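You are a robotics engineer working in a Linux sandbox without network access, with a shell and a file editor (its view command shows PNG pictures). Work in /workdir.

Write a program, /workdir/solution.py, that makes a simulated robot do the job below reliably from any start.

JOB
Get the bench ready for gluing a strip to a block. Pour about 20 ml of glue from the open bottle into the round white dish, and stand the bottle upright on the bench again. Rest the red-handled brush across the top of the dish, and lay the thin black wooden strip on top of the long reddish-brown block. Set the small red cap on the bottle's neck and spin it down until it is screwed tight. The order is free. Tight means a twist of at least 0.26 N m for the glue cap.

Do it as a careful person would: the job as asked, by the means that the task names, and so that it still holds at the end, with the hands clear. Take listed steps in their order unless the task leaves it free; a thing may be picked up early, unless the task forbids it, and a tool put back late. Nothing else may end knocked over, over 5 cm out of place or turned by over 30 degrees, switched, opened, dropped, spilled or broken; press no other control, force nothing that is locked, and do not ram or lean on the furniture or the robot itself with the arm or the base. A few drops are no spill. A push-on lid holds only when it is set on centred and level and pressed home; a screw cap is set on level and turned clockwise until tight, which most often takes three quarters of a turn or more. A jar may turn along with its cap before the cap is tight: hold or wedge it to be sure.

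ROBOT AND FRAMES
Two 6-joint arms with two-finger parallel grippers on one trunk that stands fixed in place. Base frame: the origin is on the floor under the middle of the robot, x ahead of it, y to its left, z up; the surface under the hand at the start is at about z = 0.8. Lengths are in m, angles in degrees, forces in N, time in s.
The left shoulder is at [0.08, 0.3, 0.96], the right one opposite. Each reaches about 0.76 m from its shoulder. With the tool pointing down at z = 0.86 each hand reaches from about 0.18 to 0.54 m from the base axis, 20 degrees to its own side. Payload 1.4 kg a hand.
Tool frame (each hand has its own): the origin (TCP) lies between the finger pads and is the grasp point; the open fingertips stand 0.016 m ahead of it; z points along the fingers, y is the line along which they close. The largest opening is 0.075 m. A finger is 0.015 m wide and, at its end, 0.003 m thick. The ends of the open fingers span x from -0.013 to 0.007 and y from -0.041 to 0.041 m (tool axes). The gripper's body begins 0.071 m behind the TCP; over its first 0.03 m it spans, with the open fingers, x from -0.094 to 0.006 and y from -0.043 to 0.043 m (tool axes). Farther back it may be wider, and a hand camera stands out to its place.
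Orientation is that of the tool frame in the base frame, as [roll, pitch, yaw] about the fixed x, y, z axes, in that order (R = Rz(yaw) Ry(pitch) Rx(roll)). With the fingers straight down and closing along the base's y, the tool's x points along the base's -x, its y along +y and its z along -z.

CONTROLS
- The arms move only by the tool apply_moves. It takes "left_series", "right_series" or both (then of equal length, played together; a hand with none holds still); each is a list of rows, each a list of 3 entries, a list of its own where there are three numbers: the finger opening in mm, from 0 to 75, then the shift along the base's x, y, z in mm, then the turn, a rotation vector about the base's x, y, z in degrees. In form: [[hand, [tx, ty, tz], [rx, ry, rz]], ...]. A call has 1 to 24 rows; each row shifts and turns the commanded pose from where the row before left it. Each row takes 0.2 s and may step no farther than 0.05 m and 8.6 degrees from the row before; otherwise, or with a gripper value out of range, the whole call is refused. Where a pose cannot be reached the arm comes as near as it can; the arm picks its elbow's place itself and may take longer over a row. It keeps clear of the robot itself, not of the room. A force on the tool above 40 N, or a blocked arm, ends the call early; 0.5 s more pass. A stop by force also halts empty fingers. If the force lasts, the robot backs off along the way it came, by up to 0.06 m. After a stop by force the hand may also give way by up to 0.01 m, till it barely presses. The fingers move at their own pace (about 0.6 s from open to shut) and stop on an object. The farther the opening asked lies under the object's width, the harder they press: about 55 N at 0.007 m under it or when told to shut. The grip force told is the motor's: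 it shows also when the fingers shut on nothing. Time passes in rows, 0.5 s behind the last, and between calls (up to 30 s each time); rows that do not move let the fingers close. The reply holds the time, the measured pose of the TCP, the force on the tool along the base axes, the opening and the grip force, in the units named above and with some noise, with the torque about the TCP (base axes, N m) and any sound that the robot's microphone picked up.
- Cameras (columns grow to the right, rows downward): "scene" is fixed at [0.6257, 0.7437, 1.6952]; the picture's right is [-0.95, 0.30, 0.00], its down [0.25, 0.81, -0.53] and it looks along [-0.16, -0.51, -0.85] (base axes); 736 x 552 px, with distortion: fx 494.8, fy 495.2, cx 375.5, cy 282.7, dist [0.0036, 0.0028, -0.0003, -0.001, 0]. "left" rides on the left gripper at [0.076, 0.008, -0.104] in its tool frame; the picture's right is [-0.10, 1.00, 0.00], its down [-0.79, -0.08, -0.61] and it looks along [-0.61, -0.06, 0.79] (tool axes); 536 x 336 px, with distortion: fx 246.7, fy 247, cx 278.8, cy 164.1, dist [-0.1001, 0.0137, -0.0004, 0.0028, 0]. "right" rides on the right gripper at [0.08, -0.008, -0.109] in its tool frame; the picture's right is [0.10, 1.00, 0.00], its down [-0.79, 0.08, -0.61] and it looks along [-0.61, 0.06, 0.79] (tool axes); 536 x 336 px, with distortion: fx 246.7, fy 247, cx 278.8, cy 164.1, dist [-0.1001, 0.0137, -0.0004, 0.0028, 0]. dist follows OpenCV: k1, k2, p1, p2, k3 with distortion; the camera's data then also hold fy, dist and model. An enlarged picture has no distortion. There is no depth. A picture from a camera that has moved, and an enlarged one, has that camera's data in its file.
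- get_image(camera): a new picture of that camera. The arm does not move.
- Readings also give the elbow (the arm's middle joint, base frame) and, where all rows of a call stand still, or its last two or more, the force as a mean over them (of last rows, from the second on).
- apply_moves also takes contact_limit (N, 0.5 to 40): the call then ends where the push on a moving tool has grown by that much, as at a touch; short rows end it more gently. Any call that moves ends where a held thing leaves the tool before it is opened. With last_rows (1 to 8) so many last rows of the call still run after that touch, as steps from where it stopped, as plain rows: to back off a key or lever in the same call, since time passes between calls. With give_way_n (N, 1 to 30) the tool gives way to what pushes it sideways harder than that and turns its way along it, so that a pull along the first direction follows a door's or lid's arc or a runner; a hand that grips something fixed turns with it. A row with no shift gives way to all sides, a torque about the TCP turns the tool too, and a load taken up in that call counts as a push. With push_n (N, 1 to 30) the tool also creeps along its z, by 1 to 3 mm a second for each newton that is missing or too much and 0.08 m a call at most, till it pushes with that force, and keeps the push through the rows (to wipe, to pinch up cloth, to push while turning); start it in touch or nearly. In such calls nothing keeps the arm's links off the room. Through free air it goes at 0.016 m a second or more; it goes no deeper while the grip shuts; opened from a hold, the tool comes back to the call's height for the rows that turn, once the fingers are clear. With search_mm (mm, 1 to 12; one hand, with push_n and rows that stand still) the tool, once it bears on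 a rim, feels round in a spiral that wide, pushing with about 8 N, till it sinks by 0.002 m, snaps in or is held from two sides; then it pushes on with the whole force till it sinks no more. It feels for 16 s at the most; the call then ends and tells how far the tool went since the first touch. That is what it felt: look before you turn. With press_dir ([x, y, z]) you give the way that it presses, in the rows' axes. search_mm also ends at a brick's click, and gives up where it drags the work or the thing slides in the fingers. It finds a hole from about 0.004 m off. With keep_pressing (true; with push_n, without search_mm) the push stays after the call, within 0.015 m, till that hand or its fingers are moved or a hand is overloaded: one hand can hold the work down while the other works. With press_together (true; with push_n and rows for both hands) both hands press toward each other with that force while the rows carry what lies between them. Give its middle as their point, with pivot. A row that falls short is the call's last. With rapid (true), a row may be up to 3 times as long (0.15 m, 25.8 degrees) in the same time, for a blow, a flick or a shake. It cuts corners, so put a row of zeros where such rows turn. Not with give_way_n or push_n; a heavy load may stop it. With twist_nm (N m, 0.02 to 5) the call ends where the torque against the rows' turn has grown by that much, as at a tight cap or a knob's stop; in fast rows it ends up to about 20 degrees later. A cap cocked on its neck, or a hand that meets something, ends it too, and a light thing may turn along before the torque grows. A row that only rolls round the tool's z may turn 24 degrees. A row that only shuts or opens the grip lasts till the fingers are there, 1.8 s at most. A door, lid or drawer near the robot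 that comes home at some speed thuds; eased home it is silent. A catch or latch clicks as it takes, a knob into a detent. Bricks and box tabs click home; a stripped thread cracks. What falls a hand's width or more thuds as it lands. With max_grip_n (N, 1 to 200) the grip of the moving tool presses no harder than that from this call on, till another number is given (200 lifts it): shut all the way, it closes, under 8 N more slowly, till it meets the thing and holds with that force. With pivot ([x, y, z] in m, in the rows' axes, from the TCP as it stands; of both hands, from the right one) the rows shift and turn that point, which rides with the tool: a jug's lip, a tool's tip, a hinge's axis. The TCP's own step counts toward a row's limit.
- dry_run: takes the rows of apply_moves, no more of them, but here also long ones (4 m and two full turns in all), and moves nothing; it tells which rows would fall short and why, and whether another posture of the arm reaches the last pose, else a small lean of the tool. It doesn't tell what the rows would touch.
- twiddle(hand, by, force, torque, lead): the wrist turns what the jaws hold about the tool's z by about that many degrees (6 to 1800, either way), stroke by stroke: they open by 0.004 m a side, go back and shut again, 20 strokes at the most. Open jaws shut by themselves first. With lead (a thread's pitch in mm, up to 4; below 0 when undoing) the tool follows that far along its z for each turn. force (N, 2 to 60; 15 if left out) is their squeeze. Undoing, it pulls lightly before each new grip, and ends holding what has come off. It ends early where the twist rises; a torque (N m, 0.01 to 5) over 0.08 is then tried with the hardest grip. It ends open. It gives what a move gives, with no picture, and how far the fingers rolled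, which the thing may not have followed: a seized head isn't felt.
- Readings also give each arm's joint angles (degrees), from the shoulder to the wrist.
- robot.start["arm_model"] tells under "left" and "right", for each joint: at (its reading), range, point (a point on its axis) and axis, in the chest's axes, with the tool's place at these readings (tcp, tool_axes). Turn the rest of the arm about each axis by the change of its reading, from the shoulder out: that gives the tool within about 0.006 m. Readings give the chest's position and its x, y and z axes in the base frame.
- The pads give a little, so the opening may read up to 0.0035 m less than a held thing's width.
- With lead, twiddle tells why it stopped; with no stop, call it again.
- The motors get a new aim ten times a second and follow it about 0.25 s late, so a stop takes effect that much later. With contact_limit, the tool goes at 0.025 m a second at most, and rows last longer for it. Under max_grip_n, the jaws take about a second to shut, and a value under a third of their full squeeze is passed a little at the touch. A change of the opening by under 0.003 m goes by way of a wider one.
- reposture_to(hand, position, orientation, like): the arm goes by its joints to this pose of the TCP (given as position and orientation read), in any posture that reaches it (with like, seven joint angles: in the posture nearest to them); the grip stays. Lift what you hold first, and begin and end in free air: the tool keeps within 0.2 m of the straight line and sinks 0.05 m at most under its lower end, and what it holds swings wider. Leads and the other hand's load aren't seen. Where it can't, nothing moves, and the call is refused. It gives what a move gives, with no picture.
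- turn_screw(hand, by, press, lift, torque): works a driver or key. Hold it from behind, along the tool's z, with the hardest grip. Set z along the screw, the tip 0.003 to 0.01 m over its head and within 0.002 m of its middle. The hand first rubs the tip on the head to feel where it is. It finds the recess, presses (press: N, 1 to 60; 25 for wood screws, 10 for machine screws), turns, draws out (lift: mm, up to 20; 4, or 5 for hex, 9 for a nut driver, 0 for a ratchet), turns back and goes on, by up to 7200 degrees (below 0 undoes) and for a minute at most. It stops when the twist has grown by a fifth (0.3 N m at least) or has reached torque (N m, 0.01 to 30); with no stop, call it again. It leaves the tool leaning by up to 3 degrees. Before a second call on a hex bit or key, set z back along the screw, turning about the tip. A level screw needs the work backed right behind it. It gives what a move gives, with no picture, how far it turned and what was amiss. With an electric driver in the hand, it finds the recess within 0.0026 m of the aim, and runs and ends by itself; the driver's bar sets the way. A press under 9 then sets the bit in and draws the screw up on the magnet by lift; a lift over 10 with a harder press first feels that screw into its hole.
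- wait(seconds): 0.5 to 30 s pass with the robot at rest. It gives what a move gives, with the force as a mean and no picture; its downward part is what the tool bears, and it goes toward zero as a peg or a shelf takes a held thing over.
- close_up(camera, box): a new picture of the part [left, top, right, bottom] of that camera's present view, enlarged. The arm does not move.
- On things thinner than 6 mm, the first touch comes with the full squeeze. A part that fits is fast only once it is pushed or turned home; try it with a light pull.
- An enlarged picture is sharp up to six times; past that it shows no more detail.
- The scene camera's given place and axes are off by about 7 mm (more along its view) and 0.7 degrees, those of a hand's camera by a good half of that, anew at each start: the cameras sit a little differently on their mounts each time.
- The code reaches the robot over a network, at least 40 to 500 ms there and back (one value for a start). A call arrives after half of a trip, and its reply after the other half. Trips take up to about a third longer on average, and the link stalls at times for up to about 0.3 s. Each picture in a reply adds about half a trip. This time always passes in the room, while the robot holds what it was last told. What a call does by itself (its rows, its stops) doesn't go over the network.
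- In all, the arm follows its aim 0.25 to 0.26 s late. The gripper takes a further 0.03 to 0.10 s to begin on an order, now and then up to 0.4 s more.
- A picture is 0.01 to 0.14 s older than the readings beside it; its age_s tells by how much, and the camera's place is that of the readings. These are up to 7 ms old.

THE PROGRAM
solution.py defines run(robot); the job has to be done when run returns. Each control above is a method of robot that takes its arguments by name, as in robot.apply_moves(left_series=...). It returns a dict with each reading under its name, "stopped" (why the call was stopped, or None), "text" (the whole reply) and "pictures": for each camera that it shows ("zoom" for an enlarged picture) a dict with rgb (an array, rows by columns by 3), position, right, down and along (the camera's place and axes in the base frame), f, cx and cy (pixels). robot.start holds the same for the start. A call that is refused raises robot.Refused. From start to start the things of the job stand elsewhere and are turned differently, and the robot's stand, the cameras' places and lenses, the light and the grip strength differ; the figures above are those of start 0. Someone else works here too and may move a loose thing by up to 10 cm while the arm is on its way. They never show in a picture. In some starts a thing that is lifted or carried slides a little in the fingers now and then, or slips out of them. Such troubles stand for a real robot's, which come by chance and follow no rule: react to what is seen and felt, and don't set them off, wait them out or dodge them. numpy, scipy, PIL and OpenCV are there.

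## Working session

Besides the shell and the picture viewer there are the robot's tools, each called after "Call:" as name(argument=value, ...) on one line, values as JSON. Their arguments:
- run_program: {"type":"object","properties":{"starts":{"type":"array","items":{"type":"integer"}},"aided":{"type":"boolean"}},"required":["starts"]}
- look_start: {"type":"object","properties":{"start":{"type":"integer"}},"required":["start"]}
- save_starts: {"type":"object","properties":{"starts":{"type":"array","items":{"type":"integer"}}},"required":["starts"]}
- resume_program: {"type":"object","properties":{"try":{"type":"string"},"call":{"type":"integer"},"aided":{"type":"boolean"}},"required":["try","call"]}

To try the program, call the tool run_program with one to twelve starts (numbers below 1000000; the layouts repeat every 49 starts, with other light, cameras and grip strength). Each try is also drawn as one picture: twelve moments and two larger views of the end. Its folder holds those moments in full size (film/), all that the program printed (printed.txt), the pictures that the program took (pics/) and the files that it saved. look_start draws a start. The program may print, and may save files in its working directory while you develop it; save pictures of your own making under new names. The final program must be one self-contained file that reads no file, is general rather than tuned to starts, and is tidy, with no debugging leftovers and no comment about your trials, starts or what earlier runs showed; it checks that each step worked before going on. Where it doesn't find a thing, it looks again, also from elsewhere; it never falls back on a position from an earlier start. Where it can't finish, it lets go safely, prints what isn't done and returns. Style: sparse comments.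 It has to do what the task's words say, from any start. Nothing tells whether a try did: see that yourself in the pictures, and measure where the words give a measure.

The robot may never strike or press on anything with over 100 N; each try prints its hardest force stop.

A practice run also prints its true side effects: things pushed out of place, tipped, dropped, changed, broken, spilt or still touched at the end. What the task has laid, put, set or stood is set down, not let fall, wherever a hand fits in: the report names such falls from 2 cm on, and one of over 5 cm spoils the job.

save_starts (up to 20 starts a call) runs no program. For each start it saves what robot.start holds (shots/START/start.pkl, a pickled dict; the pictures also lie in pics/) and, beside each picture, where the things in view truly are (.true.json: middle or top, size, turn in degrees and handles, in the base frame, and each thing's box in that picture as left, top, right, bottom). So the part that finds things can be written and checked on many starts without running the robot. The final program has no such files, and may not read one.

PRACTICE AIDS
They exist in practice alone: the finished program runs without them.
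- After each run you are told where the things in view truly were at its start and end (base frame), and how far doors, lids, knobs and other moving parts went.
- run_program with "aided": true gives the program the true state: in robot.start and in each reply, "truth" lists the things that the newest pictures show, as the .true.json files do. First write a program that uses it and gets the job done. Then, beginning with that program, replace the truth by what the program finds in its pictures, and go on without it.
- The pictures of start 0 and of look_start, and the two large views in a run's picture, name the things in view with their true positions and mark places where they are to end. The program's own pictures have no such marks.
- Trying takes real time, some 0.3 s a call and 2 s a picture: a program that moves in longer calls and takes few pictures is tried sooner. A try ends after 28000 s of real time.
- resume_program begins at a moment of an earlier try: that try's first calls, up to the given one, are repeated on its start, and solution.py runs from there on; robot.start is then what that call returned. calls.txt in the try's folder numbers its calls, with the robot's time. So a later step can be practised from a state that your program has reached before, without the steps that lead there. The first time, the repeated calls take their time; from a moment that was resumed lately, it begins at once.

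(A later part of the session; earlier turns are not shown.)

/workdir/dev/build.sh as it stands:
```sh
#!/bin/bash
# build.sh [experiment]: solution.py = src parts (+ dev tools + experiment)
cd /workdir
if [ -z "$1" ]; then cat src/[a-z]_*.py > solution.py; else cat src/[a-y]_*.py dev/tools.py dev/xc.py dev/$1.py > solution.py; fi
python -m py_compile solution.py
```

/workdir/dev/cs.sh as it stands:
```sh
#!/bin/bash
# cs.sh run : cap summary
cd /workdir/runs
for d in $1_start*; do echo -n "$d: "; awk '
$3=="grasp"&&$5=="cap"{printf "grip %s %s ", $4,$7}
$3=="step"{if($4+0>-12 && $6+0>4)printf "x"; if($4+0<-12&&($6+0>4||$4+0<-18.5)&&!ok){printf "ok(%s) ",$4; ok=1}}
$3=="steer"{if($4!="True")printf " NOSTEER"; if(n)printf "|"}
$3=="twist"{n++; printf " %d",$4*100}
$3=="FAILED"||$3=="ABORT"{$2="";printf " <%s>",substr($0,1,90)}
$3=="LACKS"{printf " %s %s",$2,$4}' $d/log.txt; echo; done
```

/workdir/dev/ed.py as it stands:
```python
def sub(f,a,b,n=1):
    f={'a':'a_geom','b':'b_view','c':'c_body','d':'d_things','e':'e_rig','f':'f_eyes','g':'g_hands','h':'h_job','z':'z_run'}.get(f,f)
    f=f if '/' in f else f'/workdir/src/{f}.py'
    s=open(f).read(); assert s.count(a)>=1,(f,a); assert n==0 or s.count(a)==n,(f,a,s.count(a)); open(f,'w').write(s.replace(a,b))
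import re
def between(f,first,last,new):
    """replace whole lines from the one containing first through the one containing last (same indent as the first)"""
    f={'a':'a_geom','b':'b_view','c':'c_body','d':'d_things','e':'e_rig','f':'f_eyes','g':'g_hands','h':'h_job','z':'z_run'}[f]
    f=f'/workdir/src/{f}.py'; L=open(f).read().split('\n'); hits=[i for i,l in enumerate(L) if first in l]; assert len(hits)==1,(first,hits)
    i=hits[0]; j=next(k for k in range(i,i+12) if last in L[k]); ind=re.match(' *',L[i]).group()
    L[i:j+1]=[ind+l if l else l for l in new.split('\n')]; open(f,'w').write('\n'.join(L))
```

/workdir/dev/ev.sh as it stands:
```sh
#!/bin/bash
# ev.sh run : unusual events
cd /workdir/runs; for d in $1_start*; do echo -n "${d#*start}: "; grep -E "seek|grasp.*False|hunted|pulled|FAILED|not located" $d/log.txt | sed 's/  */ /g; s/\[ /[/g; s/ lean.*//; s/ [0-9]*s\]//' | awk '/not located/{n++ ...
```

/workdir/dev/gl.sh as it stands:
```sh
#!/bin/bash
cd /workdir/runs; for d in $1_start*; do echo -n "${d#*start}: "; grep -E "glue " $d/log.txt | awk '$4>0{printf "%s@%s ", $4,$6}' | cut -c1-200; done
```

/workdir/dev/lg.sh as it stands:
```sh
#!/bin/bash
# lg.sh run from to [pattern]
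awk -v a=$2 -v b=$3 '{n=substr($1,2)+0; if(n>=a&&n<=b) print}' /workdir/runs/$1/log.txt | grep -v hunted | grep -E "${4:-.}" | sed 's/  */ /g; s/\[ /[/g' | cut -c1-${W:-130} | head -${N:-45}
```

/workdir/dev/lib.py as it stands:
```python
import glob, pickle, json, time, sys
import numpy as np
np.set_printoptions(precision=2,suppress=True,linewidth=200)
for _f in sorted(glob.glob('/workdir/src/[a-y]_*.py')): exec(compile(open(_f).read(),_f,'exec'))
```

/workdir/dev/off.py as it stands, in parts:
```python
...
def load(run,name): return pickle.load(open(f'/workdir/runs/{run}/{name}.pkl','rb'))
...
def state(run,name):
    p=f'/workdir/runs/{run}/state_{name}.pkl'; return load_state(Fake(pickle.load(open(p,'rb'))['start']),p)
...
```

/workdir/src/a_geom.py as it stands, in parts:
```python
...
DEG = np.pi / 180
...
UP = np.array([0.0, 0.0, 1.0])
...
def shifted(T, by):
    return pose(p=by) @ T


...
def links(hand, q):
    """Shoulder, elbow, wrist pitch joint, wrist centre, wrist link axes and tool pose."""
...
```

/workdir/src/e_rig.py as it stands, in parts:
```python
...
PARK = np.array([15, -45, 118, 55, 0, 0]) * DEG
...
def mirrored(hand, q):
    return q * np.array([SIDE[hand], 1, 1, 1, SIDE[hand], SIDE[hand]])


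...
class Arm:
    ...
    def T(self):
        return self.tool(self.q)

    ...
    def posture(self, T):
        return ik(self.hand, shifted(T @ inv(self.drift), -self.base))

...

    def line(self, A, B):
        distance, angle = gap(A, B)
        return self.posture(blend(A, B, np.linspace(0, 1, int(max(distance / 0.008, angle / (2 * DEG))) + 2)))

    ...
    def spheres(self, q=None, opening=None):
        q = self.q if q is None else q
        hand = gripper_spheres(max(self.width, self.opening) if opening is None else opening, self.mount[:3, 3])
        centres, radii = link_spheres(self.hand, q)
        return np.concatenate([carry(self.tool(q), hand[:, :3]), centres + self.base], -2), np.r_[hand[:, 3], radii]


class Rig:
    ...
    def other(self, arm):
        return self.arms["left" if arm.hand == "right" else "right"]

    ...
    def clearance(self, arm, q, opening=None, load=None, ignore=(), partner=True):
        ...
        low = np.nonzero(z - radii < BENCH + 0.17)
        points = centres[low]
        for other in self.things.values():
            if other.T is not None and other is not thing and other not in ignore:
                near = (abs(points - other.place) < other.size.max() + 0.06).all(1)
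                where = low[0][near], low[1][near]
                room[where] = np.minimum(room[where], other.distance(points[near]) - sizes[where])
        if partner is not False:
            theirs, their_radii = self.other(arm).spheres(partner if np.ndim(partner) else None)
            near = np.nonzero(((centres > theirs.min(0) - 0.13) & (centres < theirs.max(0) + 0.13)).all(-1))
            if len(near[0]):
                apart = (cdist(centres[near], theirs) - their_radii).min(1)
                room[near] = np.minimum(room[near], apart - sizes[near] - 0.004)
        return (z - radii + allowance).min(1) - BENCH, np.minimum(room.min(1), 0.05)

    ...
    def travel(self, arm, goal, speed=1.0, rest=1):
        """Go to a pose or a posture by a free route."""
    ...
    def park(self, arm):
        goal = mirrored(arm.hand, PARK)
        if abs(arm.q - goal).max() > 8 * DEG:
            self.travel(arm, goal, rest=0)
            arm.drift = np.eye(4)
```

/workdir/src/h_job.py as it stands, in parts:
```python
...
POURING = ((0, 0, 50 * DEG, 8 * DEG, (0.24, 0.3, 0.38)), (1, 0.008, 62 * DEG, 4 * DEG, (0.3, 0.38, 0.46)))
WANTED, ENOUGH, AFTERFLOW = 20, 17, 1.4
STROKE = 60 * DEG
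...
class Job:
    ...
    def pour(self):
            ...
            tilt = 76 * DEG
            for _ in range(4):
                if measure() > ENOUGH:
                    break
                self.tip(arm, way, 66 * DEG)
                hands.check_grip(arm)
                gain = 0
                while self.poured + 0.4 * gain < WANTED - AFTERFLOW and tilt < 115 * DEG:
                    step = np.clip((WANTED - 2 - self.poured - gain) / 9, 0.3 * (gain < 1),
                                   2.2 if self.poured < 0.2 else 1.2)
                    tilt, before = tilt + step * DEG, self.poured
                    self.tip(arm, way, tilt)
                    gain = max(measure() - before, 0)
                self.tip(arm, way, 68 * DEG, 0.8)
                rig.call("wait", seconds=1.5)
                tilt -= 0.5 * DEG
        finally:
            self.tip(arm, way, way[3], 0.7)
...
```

View /tmp/v.png

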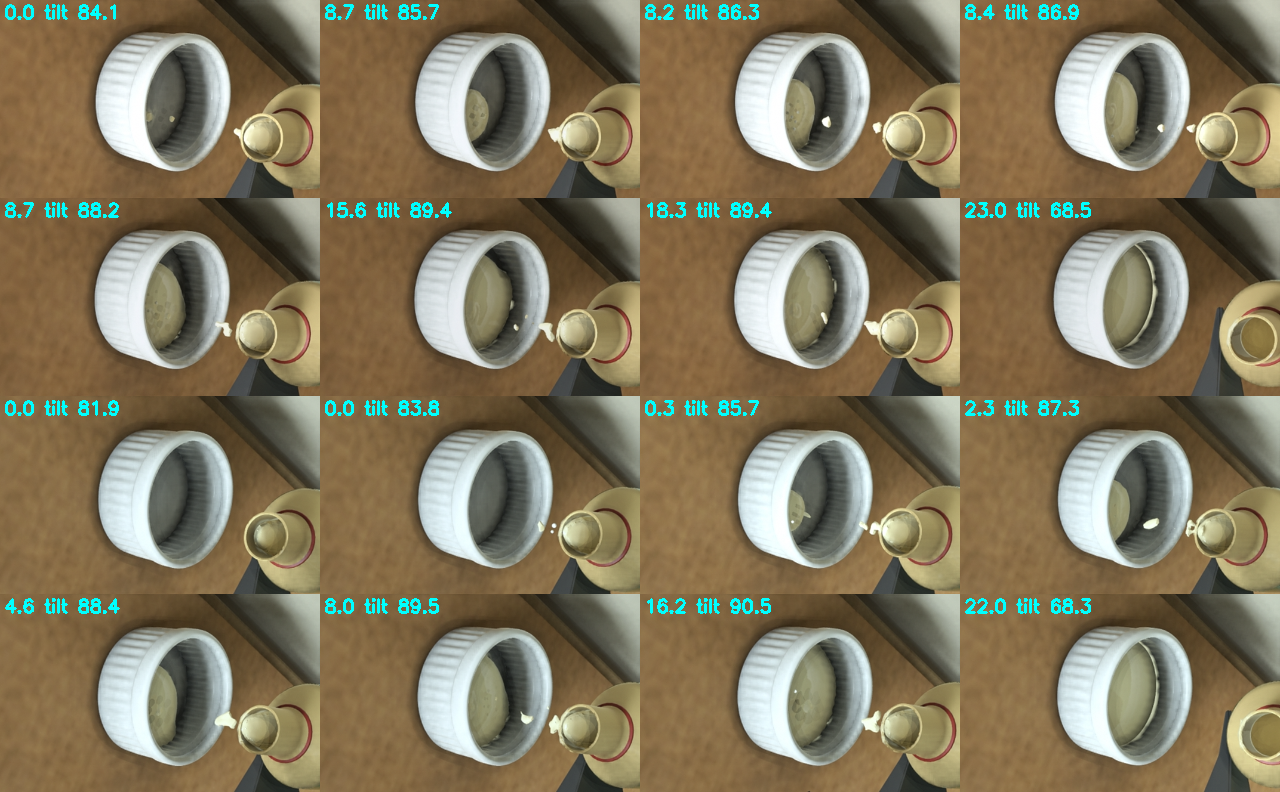

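```bash
cd /workdir/dev; python - <<'E'
from ed import *
sub('h','''(WANTED - 2 - self.poured - gain) / 9, 0.3''','''(WANTED - 2 - self.poured - gain) / 11, 0.3''')
sub('h','''2.2 if self.poured < 0.2 else 1.2)''','''2.2 if self.poured < 0.2 else 1.0)''')
E
./build.sh x18
```

```text
(no output)
```

Call:
run_program(starts=[111,96,194,209,210,211,212,213,214,215,216,217], aided=true)

```text
start 111: the program ran to its end; ended at 498 s after 318 calls; force stops 0; side effects: none; picture: runs/070_start111/film.png
truly, at the start (base frame, m): glue bottle middle [0.602, 0.0, 0.857], turned 28.0 degrees; glue dish middle [0.717, -0.23, 0.817], turned 149.0 degrees; cork-faced assembly bench top [0.49, -0.03, 0.8], turned -180.0 degrees; glue brush middle [0.51, 0.22, 0.808], turned 15.0 degrees; ebony strip middle [0.338, -0.148, 0.803], turned -94.0 degrees; mahogany block middle [0.49, -0.259, 0.809], turned 80.0 degrees; glue cap middle [0.521, 0.07, 0.812], turned -180.0 degrees; felt buffing block middle [0.691, 0.09, 0.815], turned -180.0 degrees
truly, at the end (base frame, m): glue bottle middle [0.342, -0.213, 0.857], turned 30.0 degrees; glue dish middle [0.717, -0.23, 0.817], turned 149.0 degrees; cork-faced assembly bench top [0.49, -0.03, 0.8], turned -180.0 degrees; glue brush middle [0.716, -0.228, 0.842], turned -7.0 degrees; ebony strip middle [0.491, -0.26, 0.821], turned -101.0 degrees; mahogany block middle [0.49, -0.259, 0.809], turned 80.0 degrees; glue cap middle [0.342, -0.213, 0.906], turned -177.0 degrees
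lacks [] poured 20.9 cpu 39 wall 982

start 96: the program ran to its end; ended at 563 s after 346 calls; force stops 0; side effects: none; picture: runs/070_start96/film.png
truly, at the start (base frame, m): glue bottle middle [0.635, 0.045, 0.857], turned -133.0 degrees; glue dish middle [0.765, -0.139, 0.817], turned -157.0 degrees; cork-faced assembly bench top [0.54, 0.12, 0.8], turned -180.0 degrees; glue brush middle [0.624, 0.325, 0.808], turned -11.0 degrees; ebony strip middle [0.54, 0.123, 0.803], turned 161.0 degrees; mahogany block middle [0.483, -0.264, 0.809], turned 37.0 degrees; glue cap middle [0.589, 0.22, 0.812], turned -180.0 degrees; felt buffing block middle [0.759, 0.24, 0.815], turned -180.0 degrees
truly, at the end (base frame, m): glue bottle middle [0.441, -0.044, 0.857], turned -122.0 degrees; glue dish middle [0.765, -0.139, 0.817], turned -157.0 degrees; cork-faced assembly bench top [0.54, 0.12, 0.8], turned -180.0 degrees; glue brush middle [0.761, -0.139, 0.842], turned -168.0 degrees; ebony strip middle [0.484, -0.265, 0.821], turned 37.0 degrees; mahogany block middle [0.483, -0.264, 0.809], turned 37.0 degrees; glue cap middle [0.441, -0.044, 0.906], turned -156.0 degrees
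lacks [] poured 23.0 cpu 41 wall 988

start 194: the program ran to its end; ended at 606 s after 363 calls; force stops 0; side effects: none; picture: runs/070_start194/film.png
truly, at the start (base frame, m): glue bottle middle [0.635, 0.045, 0.857], turned -133.0 degrees; glue dish middle [0.765, -0.139, 0.817], turned -157.0 degrees; cork-faced assembly bench top [0.54, 0.12, 0.8], turned -180.0 degrees; glue brush middle [0.624, 0.325, 0.808], turned -11.0 degrees; ebony strip middle [0.54, 0.123, 0.803], turned 161.0 degrees; mahogany block middle [0.483, -0.264, 0.809], turned 37.0 degrees; glue cap middle [0.589, 0.22, 0.812], turned -180.0 degrees; felt buffing block middle [0.759, 0.24, 0.815], turned -180.0 degrees
truly, at the end (base frame, m): glue bottle middle [0.441, -0.041, 0.857], turned -123.0 degrees; glue dish middle [0.765, -0.139, 0.817], turned -157.0 degrees; cork-faced assembly bench top [0.54, 0.12, 0.8], turned -180.0 degrees; glue brush middle [0.753, -0.142, 0.842], turned -174.0 degrees; ebony strip middle [0.481, -0.265, 0.821], turned 37.0 degrees; mahogany block middle [0.483, -0.264, 0.809], turned 37.0 degrees; glue cap middle [0.441, -0.041, 0.905], turned -159.0 degrees
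lacks [] poured 20.9 cpu 40 wall 1040

start 209: the program ran to its end; ended at 583 s after 307 calls; force stops 0; side effects: none; picture: runs/070_start209/film.png
truly, at the start (base frame, m): glue bottle middle [0.602, 0.0, 0.857], turned 28.0 degrees; glue dish middle [0.717, -0.23, 0.817], turned 149.0 degrees; cork-faced assembly bench top [0.49, -0.03, 0.8], turned -180.0 degrees; glue brush middle [0.51, 0.22, 0.808], turned 15.0 degrees; ebony strip middle [0.338, -0.148, 0.803], turned -94.0 degrees; mahogany block middle [0.49, -0.259, 0.809], turned 80.0 degrees; glue cap middle [0.521, 0.07, 0.812], turned -180.0 degrees; felt buffing block middle [0.691, 0.09, 0.815], turned -180.0 degrees
truly, at the end (base frame, m): glue bottle middle [0.337, -0.244, 0.857], turned 27.0 degrees; glue dish middle [0.717, -0.23, 0.817], turned 149.0 degrees; cork-faced assembly bench top [0.49, -0.03, 0.8], turned -180.0 degrees; glue brush middle [0.717, -0.226, 0.842], turned 2.0 degrees; ebony strip middle [0.491, -0.261, 0.821], turned -100.0 degrees; mahogany block middle [0.49, -0.259, 0.809], turned 80.0 degrees; glue cap middle [0.337, -0.244, 0.905], turned 169.0 degrees
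lacks [] poured 18.8 cpu 37 wall 972

start 210: the program ran to its end; ended at 437 s after 275 calls; force stops 0; side effects: none; picture: runs/070_start210/film.png
truly, at the start (base frame, m): glue bottle middle [0.62, 0.094, 0.857], turned 140.0 degrees; glue dish middle [0.659, -0.062, 0.817], turned 142.0 degrees; cork-faced assembly bench top [0.59, 0.02, 0.8], turned -180.0 degrees; glue brush middle [0.497, 0.488, 0.808], turned -46.0 degrees; ebony strip middle [0.299, 0.015, 0.803], turned 91.0 degrees; mahogany block middle [0.437, -0.052, 0.809], turned -149.0 degrees; glue cap middle [0.47, 0.29, 0.812], turned -180.0 degrees; felt buffing block middle [0.64, 0.31, 0.815], turned -180.0 degrees
truly, at the end (base frame, m): glue bottle middle [0.457, 0.098, 0.857], turned 121.0 degrees; glue dish middle [0.659, -0.062, 0.817], turned 142.0 degrees; cork-faced assembly bench top [0.59, 0.02, 0.8], turned -180.0 degrees; glue brush middle [0.667, -0.059, 0.841], turned -168.0 degrees; ebony strip middle [0.435, -0.051, 0.821], turned 32.0 degrees; mahogany block middle [0.437, -0.052, 0.809], turned -149.0 degrees; glue cap middle [0.457, 0.098, 0.906], turned -104.0 degrees
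lacks [] poured 22.0 cpu 32 wall 921

start 211: the program ran to its end; ended at 585 s after 327 calls; force stops 0; side effects: none; picture: runs/070_start211/film.png
truly, at the start (base frame, m): glue bottle middle [0.522, 0.16, 0.857], turned -144.0 degrees; glue dish middle [0.445, 0.014, 0.817], turned -167.0 degrees; cork-faced assembly bench top [0.54, 0.07, 0.8], turned -180.0 degrees; glue brush middle [0.533, 0.447, 0.808], turned 20.0 degrees; ebony strip middle [0.335, 0.208, 0.803], turned 37.0 degrees; mahogany block middle [0.326, -0.141, 0.809], turned 173.0 degrees; glue cap middle [0.42, 0.28, 0.812], turned -180.0 degrees; felt buffing block middle [0.59, 0.3, 0.815], turned -180.0 degrees
truly, at the end (base frame, m): glue bottle middle [0.336, 0.239, 0.857], turned -145.0 degrees; glue dish middle [0.445, 0.014, 0.817], turned -167.0 degrees; cork-faced assembly bench top [0.54, 0.07, 0.8], turned -180.0 degrees; glue brush middle [0.447, 0.013, 0.842], turned 16.0 degrees; ebony strip middle [0.325, -0.14, 0.821], turned -7.0 degrees; mahogany block middle [0.326, -0.141, 0.809], turned 173.0 degrees; glue cap middle [0.336, 0.239, 0.905], turned -81.0 degrees; felt buffing block middle [0.59, 0.3, 0.815], turned -180.0 degrees
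pour failed: the bottle has slid in the fingers
STOP 87 row 14 (left hand): the held thing left the tool; the 
let_go failed: a move was stopped: stopped in row 14 (left hand): the held thing left the tool; the commanded pose is now the measured one
pour failed: the bottle has slipped out
lacks [] poured 20.4 cpu 61 wall 1203

start 212: the program ran to its end; ended at 440 s after 264 calls; force stops 0; side effects: none; picture: runs/070_start212/film.png
truly, at the start (base frame, m): glue bottle middle [0.487, 0.241, 0.857], turned 129.0 degrees; glue dish middle [0.508, 0.126, 0.817], turned 146.0 degrees; cork-faced assembly bench top [0.59, 0.12, 0.8], turned -180.0 degrees; glue brush middle [0.576, 0.475, 0.808], turned 10.0 degrees; ebony strip middle [0.376, 0.266, 0.803], turned 22.0 degrees; mahogany block middle [0.443, -0.134, 0.809], turned 94.0 degrees; glue cap middle [0.47, 0.373, 0.812], turned -180.0 degrees; felt buffing block middle [0.64, 0.393, 0.815], turned -180.0 degrees
truly, at the end (base frame, m): glue bottle middle [0.351, 0.135, 0.857], turned 87.0 degrees; glue dish middle [0.508, 0.126, 0.817], turned 146.0 degrees; cork-faced assembly bench top [0.59, 0.12, 0.8], turned -180.0 degrees; glue brush middle [0.511, 0.12, 0.842], turned -64.0 degrees; ebony strip middle [0.443, -0.132, 0.821], turned -87.0 degrees; mahogany block middle [0.443, -0.134, 0.809], turned 94.0 degrees; glue cap middle [0.351, 0.135, 0.906], turned -166.0 degrees
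lacks [] poured 19.9 cpu 46 wall 853

start 213: the program ran to its end; ended at 699 s after 347 calls; force stops 0; side effects: none; picture: runs/070_start213/film.png
truly, at the start (base frame, m): glue bottle middle [0.582, 0.107, 0.857], turned 148.0 degrees; glue dish middle [0.601, -0.206, 0.817], turned 160.0 degrees; cork-faced assembly bench top [0.59, 0.02, 0.8], turned -180.0 degrees; glue brush middle [0.33, 0.331, 0.808], turned 65.0 degrees; ebony strip middle [0.447, 0.005, 0.803], turned -78.0 degrees; mahogany block middle [0.407, -0.298, 0.809], turned -116.0 degrees; glue cap middle [0.47, 0.17, 0.812], turned -180.0 degrees; felt buffing block middle [0.64, 0.19, 0.815], turned -180.0 degrees
truly, at the end (base frame, m): glue bottle middle [0.454, -0.035, 0.857], turned 151.0 degrees; glue dish middle [0.601, -0.206, 0.817], turned 160.0 degrees; cork-faced assembly bench top [0.59, 0.02, 0.8], turned -180.0 degrees; glue brush middle [0.604, -0.209, 0.842], turned -40.0 degrees; ebony strip middle [0.403, -0.296, 0.821], turned -117.0 degrees; mahogany block middle [0.407, -0.298, 0.809], turned -116.0 degrees; glue cap middle [0.454, -0.035, 0.905], turned -137.0 degrees
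SHORT 284 ['right hand out of reach, approached as far as the arm can: row 2 (row 2: the arm would meet the other arm; short by 0.003 m and 0.0 degrees)']
rest_brush failed: a move was stopped: the arm fell short
STOP 311 row 6 (right hand): the held thing left the tool; the 
rest_brush failed: a move was stopped: stopped in row 6 (right hand): the held thing left the tool; the commanded pose is now the measured one
lacks [] poured 19.9 cpu 40 wall 1063

start 214: the program ran to its end; ended at 493 s after 270 calls; force stops 0; side effects: none; picture: runs/070_start214/film.png
truly, at the start (base frame, m): glue bottle middle [0.422, -0.118, 0.857], turned 2.0 degrees; glue dish middle [0.637, -0.188, 0.817], turned 68.0 degrees; cork-faced assembly bench top [0.59, 0.07, 0.8], turned -180.0 degrees; glue brush middle [0.529, 0.21, 0.808], turned -146.0 degrees; ebony strip middle [0.476, -0.203, 0.803], turned 43.0 degrees; mahogany block middle [0.433, -0.406, 0.809], turned -15.0 degrees; glue cap middle [0.47, -0.024, 0.812], turned -180.0 degrees; felt buffing block middle [0.64, -0.004, 0.815], turned -180.0 degrees
truly, at the end (base frame, m): glue bottle middle [0.417, -0.178, 0.857], turned 16.0 degrees; glue dish middle [0.637, -0.188, 0.817], turned 68.0 degrees; cork-faced assembly bench top [0.59, 0.07, 0.8], turned -180.0 degrees; glue brush middle [0.642, -0.191, 0.842], turned 143.0 degrees; ebony strip middle [0.434, -0.407, 0.821], turned -15.0 degrees; mahogany block middle [0.433, -0.406, 0.809], turned -15.0 degrees; glue cap middle [0.417, -0.178, 0.906], turned -126.0 degrees
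lacks [] poured 20.9 cpu 34 wall 999

start 215: the program ran to its end; ended at 721 s after 352 calls; force stops 0; side effects: none; picture: runs/070_start215/film.png
truly, at the start (base frame, m): glue bottle middle [0.513, 0.048, 0.857], turned 164.0 degrees; glue dish middle [0.497, -0.16, 0.817], turned -149.0 degrees; cork-faced assembly bench top [0.59, 0.07, 0.8], turned -180.0 degrees; glue brush middle [0.514, 0.306, 0.808], turned 64.0 degrees; ebony strip middle [0.436, -0.03, 0.803], turned -62.0 degrees; mahogany block middle [0.471, -0.376, 0.809], turned 83.0 degrees; glue cap middle [0.47, 0.115, 0.812], turned -180.0 degrees; felt buffing block middle [0.64, 0.135, 0.815], turned -180.0 degrees
truly, at the end (base frame, m): glue bottle middle [0.35, -0.107, 0.857], turned 161.0 degrees; glue dish middle [0.497, -0.16, 0.817], turned -149.0 degrees; cork-faced assembly bench top [0.59, 0.07, 0.8], turned -180.0 degrees; glue brush middle [0.502, -0.167, 0.842], turned -48.0 degrees; ebony strip middle [0.47, -0.379, 0.821], turned -97.0 degrees; mahogany block middle [0.471, -0.376, 0.809], turned 83.0 degrees; glue cap middle [0.35, -0.107, 0.905], turned -150.0 degrees
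pour failed: the bottle has slid in the fingers
pour failed: the bottle has slid in the fingers
STOP 134 row 8 (left hand): the held thing left the tool; the c
pour failed: a move was stopped: stopped in row 8 (left hand): the held thing left the tool; the commanded pose is now the measured one
lacks [] poured 18.8 cpu 82 wall 1339

start 216: the program ran to its end; ended at 503 s after 295 calls; force stops 0; side effects: none; picture: runs/070_start216/film.png
truly, at the start (base frame, m): glue bottle middle [0.495, -0.035, 0.857], turned -43.0 degrees; glue dish middle [0.524, -0.356, 0.817], turned -117.0 degrees; cork-faced assembly bench top [0.54, 0.07, 0.8], turned -180.0 degrees; glue brush middle [0.382, 0.166, 0.808], turned 123.0 degrees; ebony strip middle [0.307, -0.182, 0.803], turned -56.0 degrees; mahogany block middle [0.346, -0.391, 0.809], turned -1.0 degrees; glue cap middle [0.42, 0.046, 0.812], turned -180.0 degrees; felt buffing block middle [0.59, 0.066, 0.815], turned -180.0 degrees
truly, at the end (base frame, m): glue bottle middle [0.41, -0.176, 0.857], turned -62.0 degrees; glue dish middle [0.524, -0.356, 0.817], turned -117.0 degrees; cork-faced assembly bench top [0.54, 0.07, 0.8], turned -180.0 degrees; glue brush middle [0.526, -0.352, 0.842], turned 64.0 degrees; ebony strip middle [0.341, -0.391, 0.821], turned 179.0 degrees; mahogany block middle [0.346, -0.391, 0.809], turned -1.0 degrees; glue cap middle [0.41, -0.176, 0.906], turned -93.0 degrees
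lacks [] poured 19.3 cpu 32 wall 845

start 217: the program ran to its end; ended at 437 s after 250 calls; force stops 0; side effects: none; picture: runs/070_start217/film.png
truly, at the start (base frame, m): glue bottle middle [0.408, -0.104, 0.857], turned -107.0 degrees; glue dish middle [0.577, -0.318, 0.817], turned 116.0 degrees; cork-faced assembly bench top [0.59, 0.07, 0.8], turned -180.0 degrees; glue brush middle [0.373, 0.192, 0.808], turned 35.0 degrees; ebony strip middle [0.359, -0.2, 0.803], turned 36.0 degrees; mahogany block middle [0.327, -0.376, 0.809], turned 102.0 degrees; glue cap middle [0.47, 0.03, 0.812], turned -180.0 degrees; felt buffing block middle [0.64, 0.05, 0.815], turned -180.0 degrees
truly, at the end (base frame, m): glue bottle middle [0.452, -0.142, 0.857], turned -106.0 degrees; glue dish middle [0.577, -0.318, 0.817], turned 116.0 degrees; cork-faced assembly bench top [0.59, 0.07, 0.8], turned -180.0 degrees; glue brush middle [0.579, -0.322, 0.842], turned -72.0 degrees; ebony strip middle [0.325, -0.372, 0.821], turned -78.0 degrees; mahogany block middle [0.327, -0.376, 0.809], turned 102.0 degrees; glue cap middle [0.452, -0.142, 0.906], turned -125.0 degrees
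lacks [] poured 19.9 cpu 32 wall 980
```

```bash
cd /workdir/dev; N=40 W=150 ./lg.sh 070_start213 272 330; sed -n 276,292p ../runs/070_start213/calls.txt | tr '\n' ';'; echo; ./gl.sh 070; ./cs.sh 070 | cut -c1-260; ./ev.sh 070
```

```text
[282 566s] hold brush 0.65 change [0. 0.2 -0.4] [0. 0. 0.] belief [2.8 -3.6 -0. ] -2d lean 0/0 w 0.0251
[282 566s] grasp right brush tilt 50 x -3 True [2.8 -3.6 0. ] -2d lean 0/0 w 0.0251 drift [8.3 -4.7 4.7]
[285 573s] FAILED rest_brush a move was stopped: the arm fell short
[287 576s] hold brush 0.60 change [-2.4 1.7 -0.6] [1. 1. 2.] belief [3.6 -2.9 0.6] -1d lean 2/2 w 0.0251
[292 585s] lowered [0.9 0.5 -0.7] [-1.1 -4.4 -1.7] 1d lean 1/1
[296 591s] confirm brush 0.43 0.17 bare 0.01 [3.1 -3.6 0. ] -1d lean 0/0 was [-0.1 -4.7 0. ] 1d lean 0/0
[296 591s] released right
[298 599s] BEGIN rest_brush
[302 608s] confirm brush 0.62 0.26 bare 0.00 [3. -2.4 0. ] -0d lean 0/0 was [-0.1 -4.7 0. ] 1d lean 0/0
[304 611s] confirm brush 0.50 0.17 bare 0.02 [3. -3.5 0. ] -1d lean 0/0 was [3. -2.4 0. ] -0d lean 0/0
[306 614s] confirm brush 0.46 0.56 bare 0.02 [2.8 -3.2 0. ] -1d lean 0/0 was [3. -3.5 0. ] -1d lean 0/0
[310 622s] hold brush 0.71 change [-2.5 0.2 -2. ] [-0. 2. 0.] belief [3. -3.2 0. ] -1d lean 0/0 w 0.025
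[310 622s] grasp right brush tilt 50 x -3 True [3. -3.2 0. ] -1d lean 0/0 w 0.025 drift [8.6 -6.3 1.3]
[312 627s] FAILED rest_brush a move was stopped: stopped in row 6 (right hand): the held thing left the tool; the commanded pose is now the measured o
[314 627s] seek brush False [4.4 -0.2 0. ] 7d lean 0/0
[317 633s] confirm brush 0.35 0.43 bare 0.11 [4.5 -11.1 0. ] 4d lean 0/0 was [4.4 -0.2 0. ] 7d lean 0/0
[317 633s] released right
[319 641s] BEGIN rest_brush
[323 650s] confirm brush 0.75 0.41 bare 0.00 [1.5 -6.6 0. ] -0d lean 0/0 was [4.4 -0.2 0. ] 7d lean 0/0
[325 654s] confirm brush 0.52 0.22 bare 0.02 [1.8 -4. 0. ] -1d lean 0/0 was [1.5 -6.6 0. ] -0d lean 0/0
[330 663s] confirm brush 0.46 0.73 bare 0.01 [5.1 -3.5 0. ] -3d lean 0/0 was [2. -3. 0.] -0d lean 0/0
[330 663s] hold brush 0.59 change [-2. 0.1 -0.8] [-0. 1. 0.] belief [5.1 -3.5 -0. ] -3d lean 0/0 w 0.0253
[330 663s] grasp right brush tilt 50 x -3 True [5.1 -3.5 0. ] -3d lean 0/0 w 0.0253 drift [8.1 -6.6 2.3]
276 556.6 s apply_moves;277 557.2 s get_image;278 560.0 s apply_moves;279 560.5 s get_image;280 563.3 s apply_moves;281 566.5 s apply_moves;282 567.0 s get_image;283 569.6 s apply_moves;284 571.0 s apply_moves;285 572.8 s wait;286 575.6 s apply_moves;287 576.1 s get_image;288 578.8 s apply_moves;289 580.4 s apply_moves;290 581.9 s apply_moves;291 583.8 s apply_moves;292 585.4 s apply_moves;
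111: 1.8@85.9 3.9@86.6 6.7@88.1 12.2@88.9 17.2@88.8 20.9@68.4 
194: 7.9@86.1 3.7@86.0 4.7@87.2 6.4@87.8 11.4@88.6 14.6@89.1 16.7@89.3 18.8@89.2 20.9@68.4 
209: 0.4@84.2 2.3@85.3 4.0@86.1 6.6@87.5 12.2@88.1 14.1@88.0 14.6@88.1 17.2@88.6 18.3@88.4 18.8@68.5 
210: 0.9@84.1 2.8@85.2 5.6@86.1 11.4@87.3 12.8@87.3 13.0@87.7 14.1@87.9 15.1@88.2 16.2@88.4 17.8@88.5 18.3@88.7 19.9@89.0 22.0@68.2 
211: 0.3@84.1 2.4@85.0 5.5@86.4 11.1@87.2 12.5@87.2 14.1@87.4 14.1@87.8 15.6@88.1 16.2@88.3 17.8@88.6 19.9@88.6 20.4@69.2 
212: 0.2@84.0 1.9@85.0 3.8@86.5 5.6@87.2 11.1@88.1 13.5@88.4 15.6@88.6 16.7@88.4 18.8@88.4 19.9@68.8 
213: 1.0@84.1 3.8@85.1 7.4@86.2 11.7@86.8 14.1@87.1 14.1@87.3 14.6@87.4 17.2@87.8 18.8@87.9 19.9@69.3 
214: 2.0@83.8 5.4@85.3 10.4@86.2 12.7@86.1 12.8@86.7 13.0@86.7 14.6@87.7 16.2@87.8 16.7@87.7 17.8@88.1 19.3@87.7 20.9@68.7 
215: 1.2@84.1 3.6@84.9 6.3@86.5 12.4@86.9 12.8@86.9 14.1@87.7 15.6@87.9 17.8@87.8 18.8@69.2 
216: 0.1@85.7 1.8@87.3 4.3@88.5 7.4@89.4 12.5@89.9 14.6@90.4 17.8@90.3 19.3@68.6 
217: 0.2@84.2 2.9@85.6 5.5@86.1 7.8@86.8 12.5@87.8 13.5@88.2 14.1@88.2 17.2@88.6 17.8@88.6 18.8@88.7 19.9@69.0 
96: 0.3@85.8 8.5@86.8 7.4@87.1 8.3@87.9 8.4@88.5 12.8@89.3 16.2@89.6 16.7@89.9 19.9@90.1 23.0@68.5 
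070_start111: grip right 30 xxok(-19.2)  6 6 6 7| 6 8 4 6| 7 5 6 5| 6 7 6 6| 25 31 42 45 50 497s] []
070_start194: grip left 30 xxxok(-18.5)  6 2 5 5| 6 3 2 8| 1 7 2 4| 6 4 3 6| 18 34 41 22 44 47 47 44 53 605s] []
070_start209: grip right 30 xok(-18.2)  6 6 6 8| 5 8 6 2| 9 6 6 3| 4 8 3 10| 31 38 46 48 53 581s] []
070_start210: grip left 15 ok(-18.8)  6 6 6 7| 3 10 6 7| 5 8 6 6| 6 6 2 7| 20 32 36 45 50 436s] []
070_start211:  <[86  FAILED pour the bottle has slid in the fingers> <[111  FAILED pour the bottle has slipped out>grip left 15 xok(-18.6)  7 6 7 8| 10 7 3 8| 3 7 5 5| 5 10 8 8| 21 28 36 43 46 46 57 583s] []
070_start212: grip left 15 ok(-18.4)  2 6 4 6| 10 6 9 3| 5 6 4 8| 6 3 8 10| 20 26 32 36 42 48 439s] []
070_start213: grip left 30 xxxok(-18.7)  6 5 5 6| 4 6 5 9| 6 8 4 7| 8 6 4 8| 22 28 38 41 48 26 42 50 <[285  FAILED rest_brush a move was stopped: the arm fell short> <[312  FAILED rest_brush a move was stopped: stopped in row 6 (right hand): the held thing > 6
070_start214: grip right 15 xok(-18.4)  6 4 5 6| 7 2 6 6| 6 7 3 6| 5 3 7 6| 27 30 40 44 50 490s] []
070_start215:  <[63  FAILED pour the bottle has slid in the fingers> <[88  FAILED pour the bottle has slid in the fingers> <[135  FAILED pour a move was stopped: stopped in row 8 (left hand): the held thing left th>grip left 30 xok(-19.0)  8 6 10 3| 4 4 2 5| 5
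070_start216: grip right 15 xxxok(-18.5)  6 4 3 6| 8 6 3 7| 4 5 5 8| 6 5 4 6| 18 32 32 36 36 42 49 502s] []
070_start217: grip right 15 ok(-18.5)  8 5 8 7| 8 8 4 5| 4 6 7 5| 6 8 8 6| 32 36 44 51 436s] []
070_start96: grip left 30 xok(-18.9)  6 7 4 4| 3 5 3 3| 6 4 5 8| 4 4 6 4| 23 34 38 42 35 44 48 562s] []
111: unlocated 
194: unlocated 
209: unlocated 1
210: unlocated 4
211: [86 FAILED pour the bottle has slid in the fingers; [90 seek bottle False [13.4 -9.5 -3. ]; [111 FAILED pour the bottle has slipped out; [113 seek bottle True [1.9 0.6 0. ]; unlocated 6
212: unlocated 5
213: [23 seek bottle True [2.4 0.8 0. ]; [285 FAILED rest_brush a move was stopped: the arm fell short; [312 FAILED rest_brush a move was stopped: stopped in row 6 (right hand): the held thing left the tool; the commanded pose is now the measured one; [314 seek brush False [4.4 -0.2 0. ] 7d; unlocated 
214: [27 seek strip True [1.7 0.2 0.5] 0d; [28 grasp right strip tilt 0 x 0 False [1.7 0.2 0.5] 0d; [74 seek strip False [2.3 0.5 0.5] 0d; [130 hunted strip [2.3 0.5 0.5] 0d; unlocated 
215: [63 FAILED pour the bottle has slid in the fingers; [73 seek bottle True [1.8 -0.7 0. ]; [88 FAILED pour the bottle has slid in the fingers; [135 FAILED pour a move was stopped: stopped in row 8 (left hand): the held thing left the tool; the commanded pose is now the measured one; [137 seek bottle False [-1.8 -25.5 -1. ]; [141 seek bottle True [2.1 0.2 0. ]; unlocated 
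216: unlocated 
217: unlocated 
96: [322 seek brush True [1.2 4.7 0. ] -0d; unlocated 1
```

```bash
cd /workdir/dev; ls ../runs/070_start213/ | grep -E "state|h28"; python - <<'E'
from off import *
run='070_start213'
rig,eyes=state(run,'298_rest_brush')
d=load(run,'h282_brush'); R,L=rig.arms['right'],rig.arms['left']
print('left',L.q/DEG,L.T[:3,3])
q=R.posture(d['tool']); print(q/DEG,d['tool'][:3,3])
for dz in (0,.01,.03):
    q=R.posture(shifted(d['tool'],dz*UP))
    a,ra=R.spheres(q,0.025); b,rb=L.spheres()
    D=cdist(a,b)-ra[:,None]-rb; i,j=np.unravel_index(D.argmin(),D.shape); print(D.min(),i,len(a),a[i],ra[i],j,b[j],rb[j])
print([np.round(x,3) for x in links('left',L.q)[:4]])
print([np.round(x,3) for x in links('right',q)[:4]])
E
```

```text
h282_brush.pkl
h287_brush.pkl
state_138_set_cap.pkl
state_18_lay_strip.pkl
state_197_tighten.pkl
state_270_rest_brush.pkl
state_298_rest_brush.pkl
state_319_rest_brush.pkl
state_43_pour.pkl
left [ 14.73 -45.45 118.33  54.9   -0.62  -0.31] [0.26 0.35 1.1 ]
[68.37 75.4  33.53 21.15  2.13  2.  ] [0.33 0.33 0.82]
0.05353268202341477 179 189 [0.3  0.28 1.01] 0.035 7 [0.28 0.32 1.08] 0.0
0.04539115141109096 179 189 [0.3  0.28 1.02] 0.035 7 [0.28 0.32 1.08] 0.0
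0.030666887417364314 179 189 [0.3  0.28 1.04] 0.035 7 [0.28 0.32 1.08] 0.0
[array([0.08, 0.3 , 0.96]), array([-0.1 ,  0.26,  1.15]), array([0.11, 0.31, 1.27]), array([0.16, 0.33, 1.23])]
[array([ 0.07, -0.28,  0.96]), array([ 0.16, -0.04,  1.03]), array([0.25, 0.19, 1.03]), array([0.28, 0.24, 0.99])]
```

View /workdir/runs/070_start213/film.png

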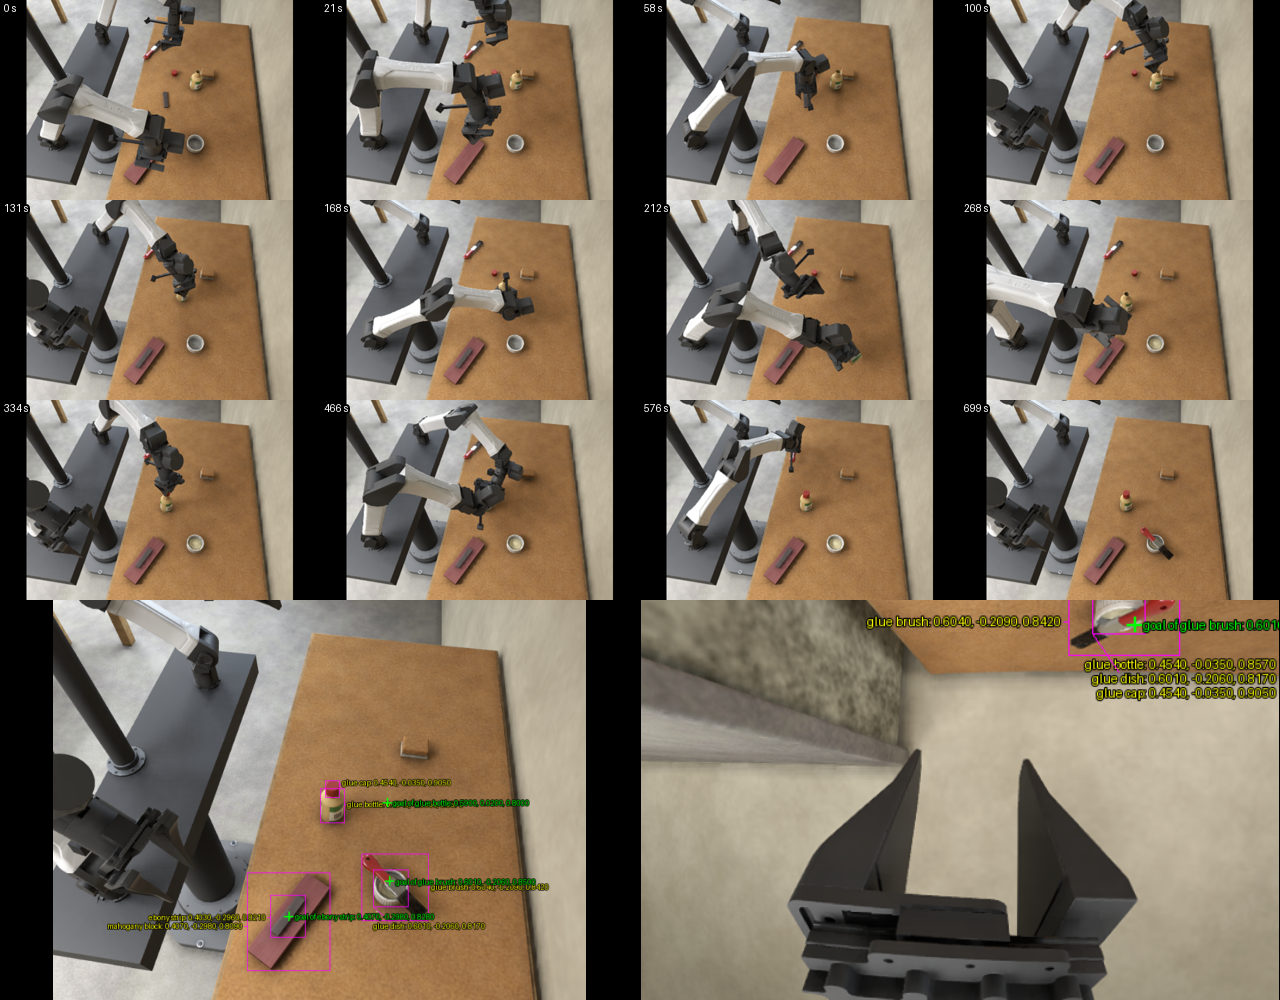

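```bash
cd /workdir/dev; python - <<'E'
from ed import *
sub('e','''            theirs, their_radii = self.other(arm).spheres(partner if np.ndim(partner) else None)
''','''            beside = self.other(arm)
            partner = partner if np.ndim(partner) else beside.q
            theirs, their_radii = beside.spheres(partner)
''')
sub('e','''                apart = (cdist(centres[near], theirs) - their_radii).min(1)
''','''                apart = (cdist(centres[near], theirs) - their_radii).min(1) - 0.02 * beside.parked(partner)
''')
sub('e','''        goal = mirrored(arm.hand, PARK)
        if abs(arm.q - goal).max() > 8 * DEG:
            self.travel(arm, goal, rest=0)
''','''        if not arm.parked(arm.q):
            self.travel(arm, mirrored(arm.hand, PARK), rest=0)
''')
sub('e','''    def line(self, A, B):''','''    def parked(self, q):
        return abs(q - mirrored(self.hand, PARK)).max() < 8 * DEG

    def line(self, A, B):''')
sub('h','20, 17, 1.4','20, 17, 1.7')
E
./build.sh x18; grep -n "partner" ../src/*.py | cut -c1-170
```

```text
../src/e_rig.py:184:    def clearance(self, arm, q, opening=None, load=None, ignore=(), partner=True):
../src/e_rig.py:208:        if partner is not False:
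../src/e_rig.py:210:            partner = partner if np.ndim(partner) else beside.q
../src/e_rig.py:211:            theirs, their_radii = beside.spheres(partner)
../src/e_rig.py:214:                apart = (cdist(centres[near], theirs) - their_radii).min(1) - 0.02 * beside.parked(partner)
../src/f_eyes.py:300:        floor, room = self.rig.clearance(arm, q, partner=mirrored(self.rig.other(arm).hand, PARK))
../src/g_hands.py:64:        partner = False if alone else mirrored(self.rig.other(arm).hand, PARK)
../src/g_hands.py:70:                                                     (thing, support), partner) for postures in (q, back)], 0)
../src/h_job.py:64:            arm, q.reshape(-1, 6), 0.053, (self.bottle, hold), partner=mirrored(self.rig.other(arm).hand, PARK)))
../src/h_job.py:96:                    room = np.min([self.rig.clearance(watcher, stands, partner=posture)[1] for posture in q[::2]], 0)
```

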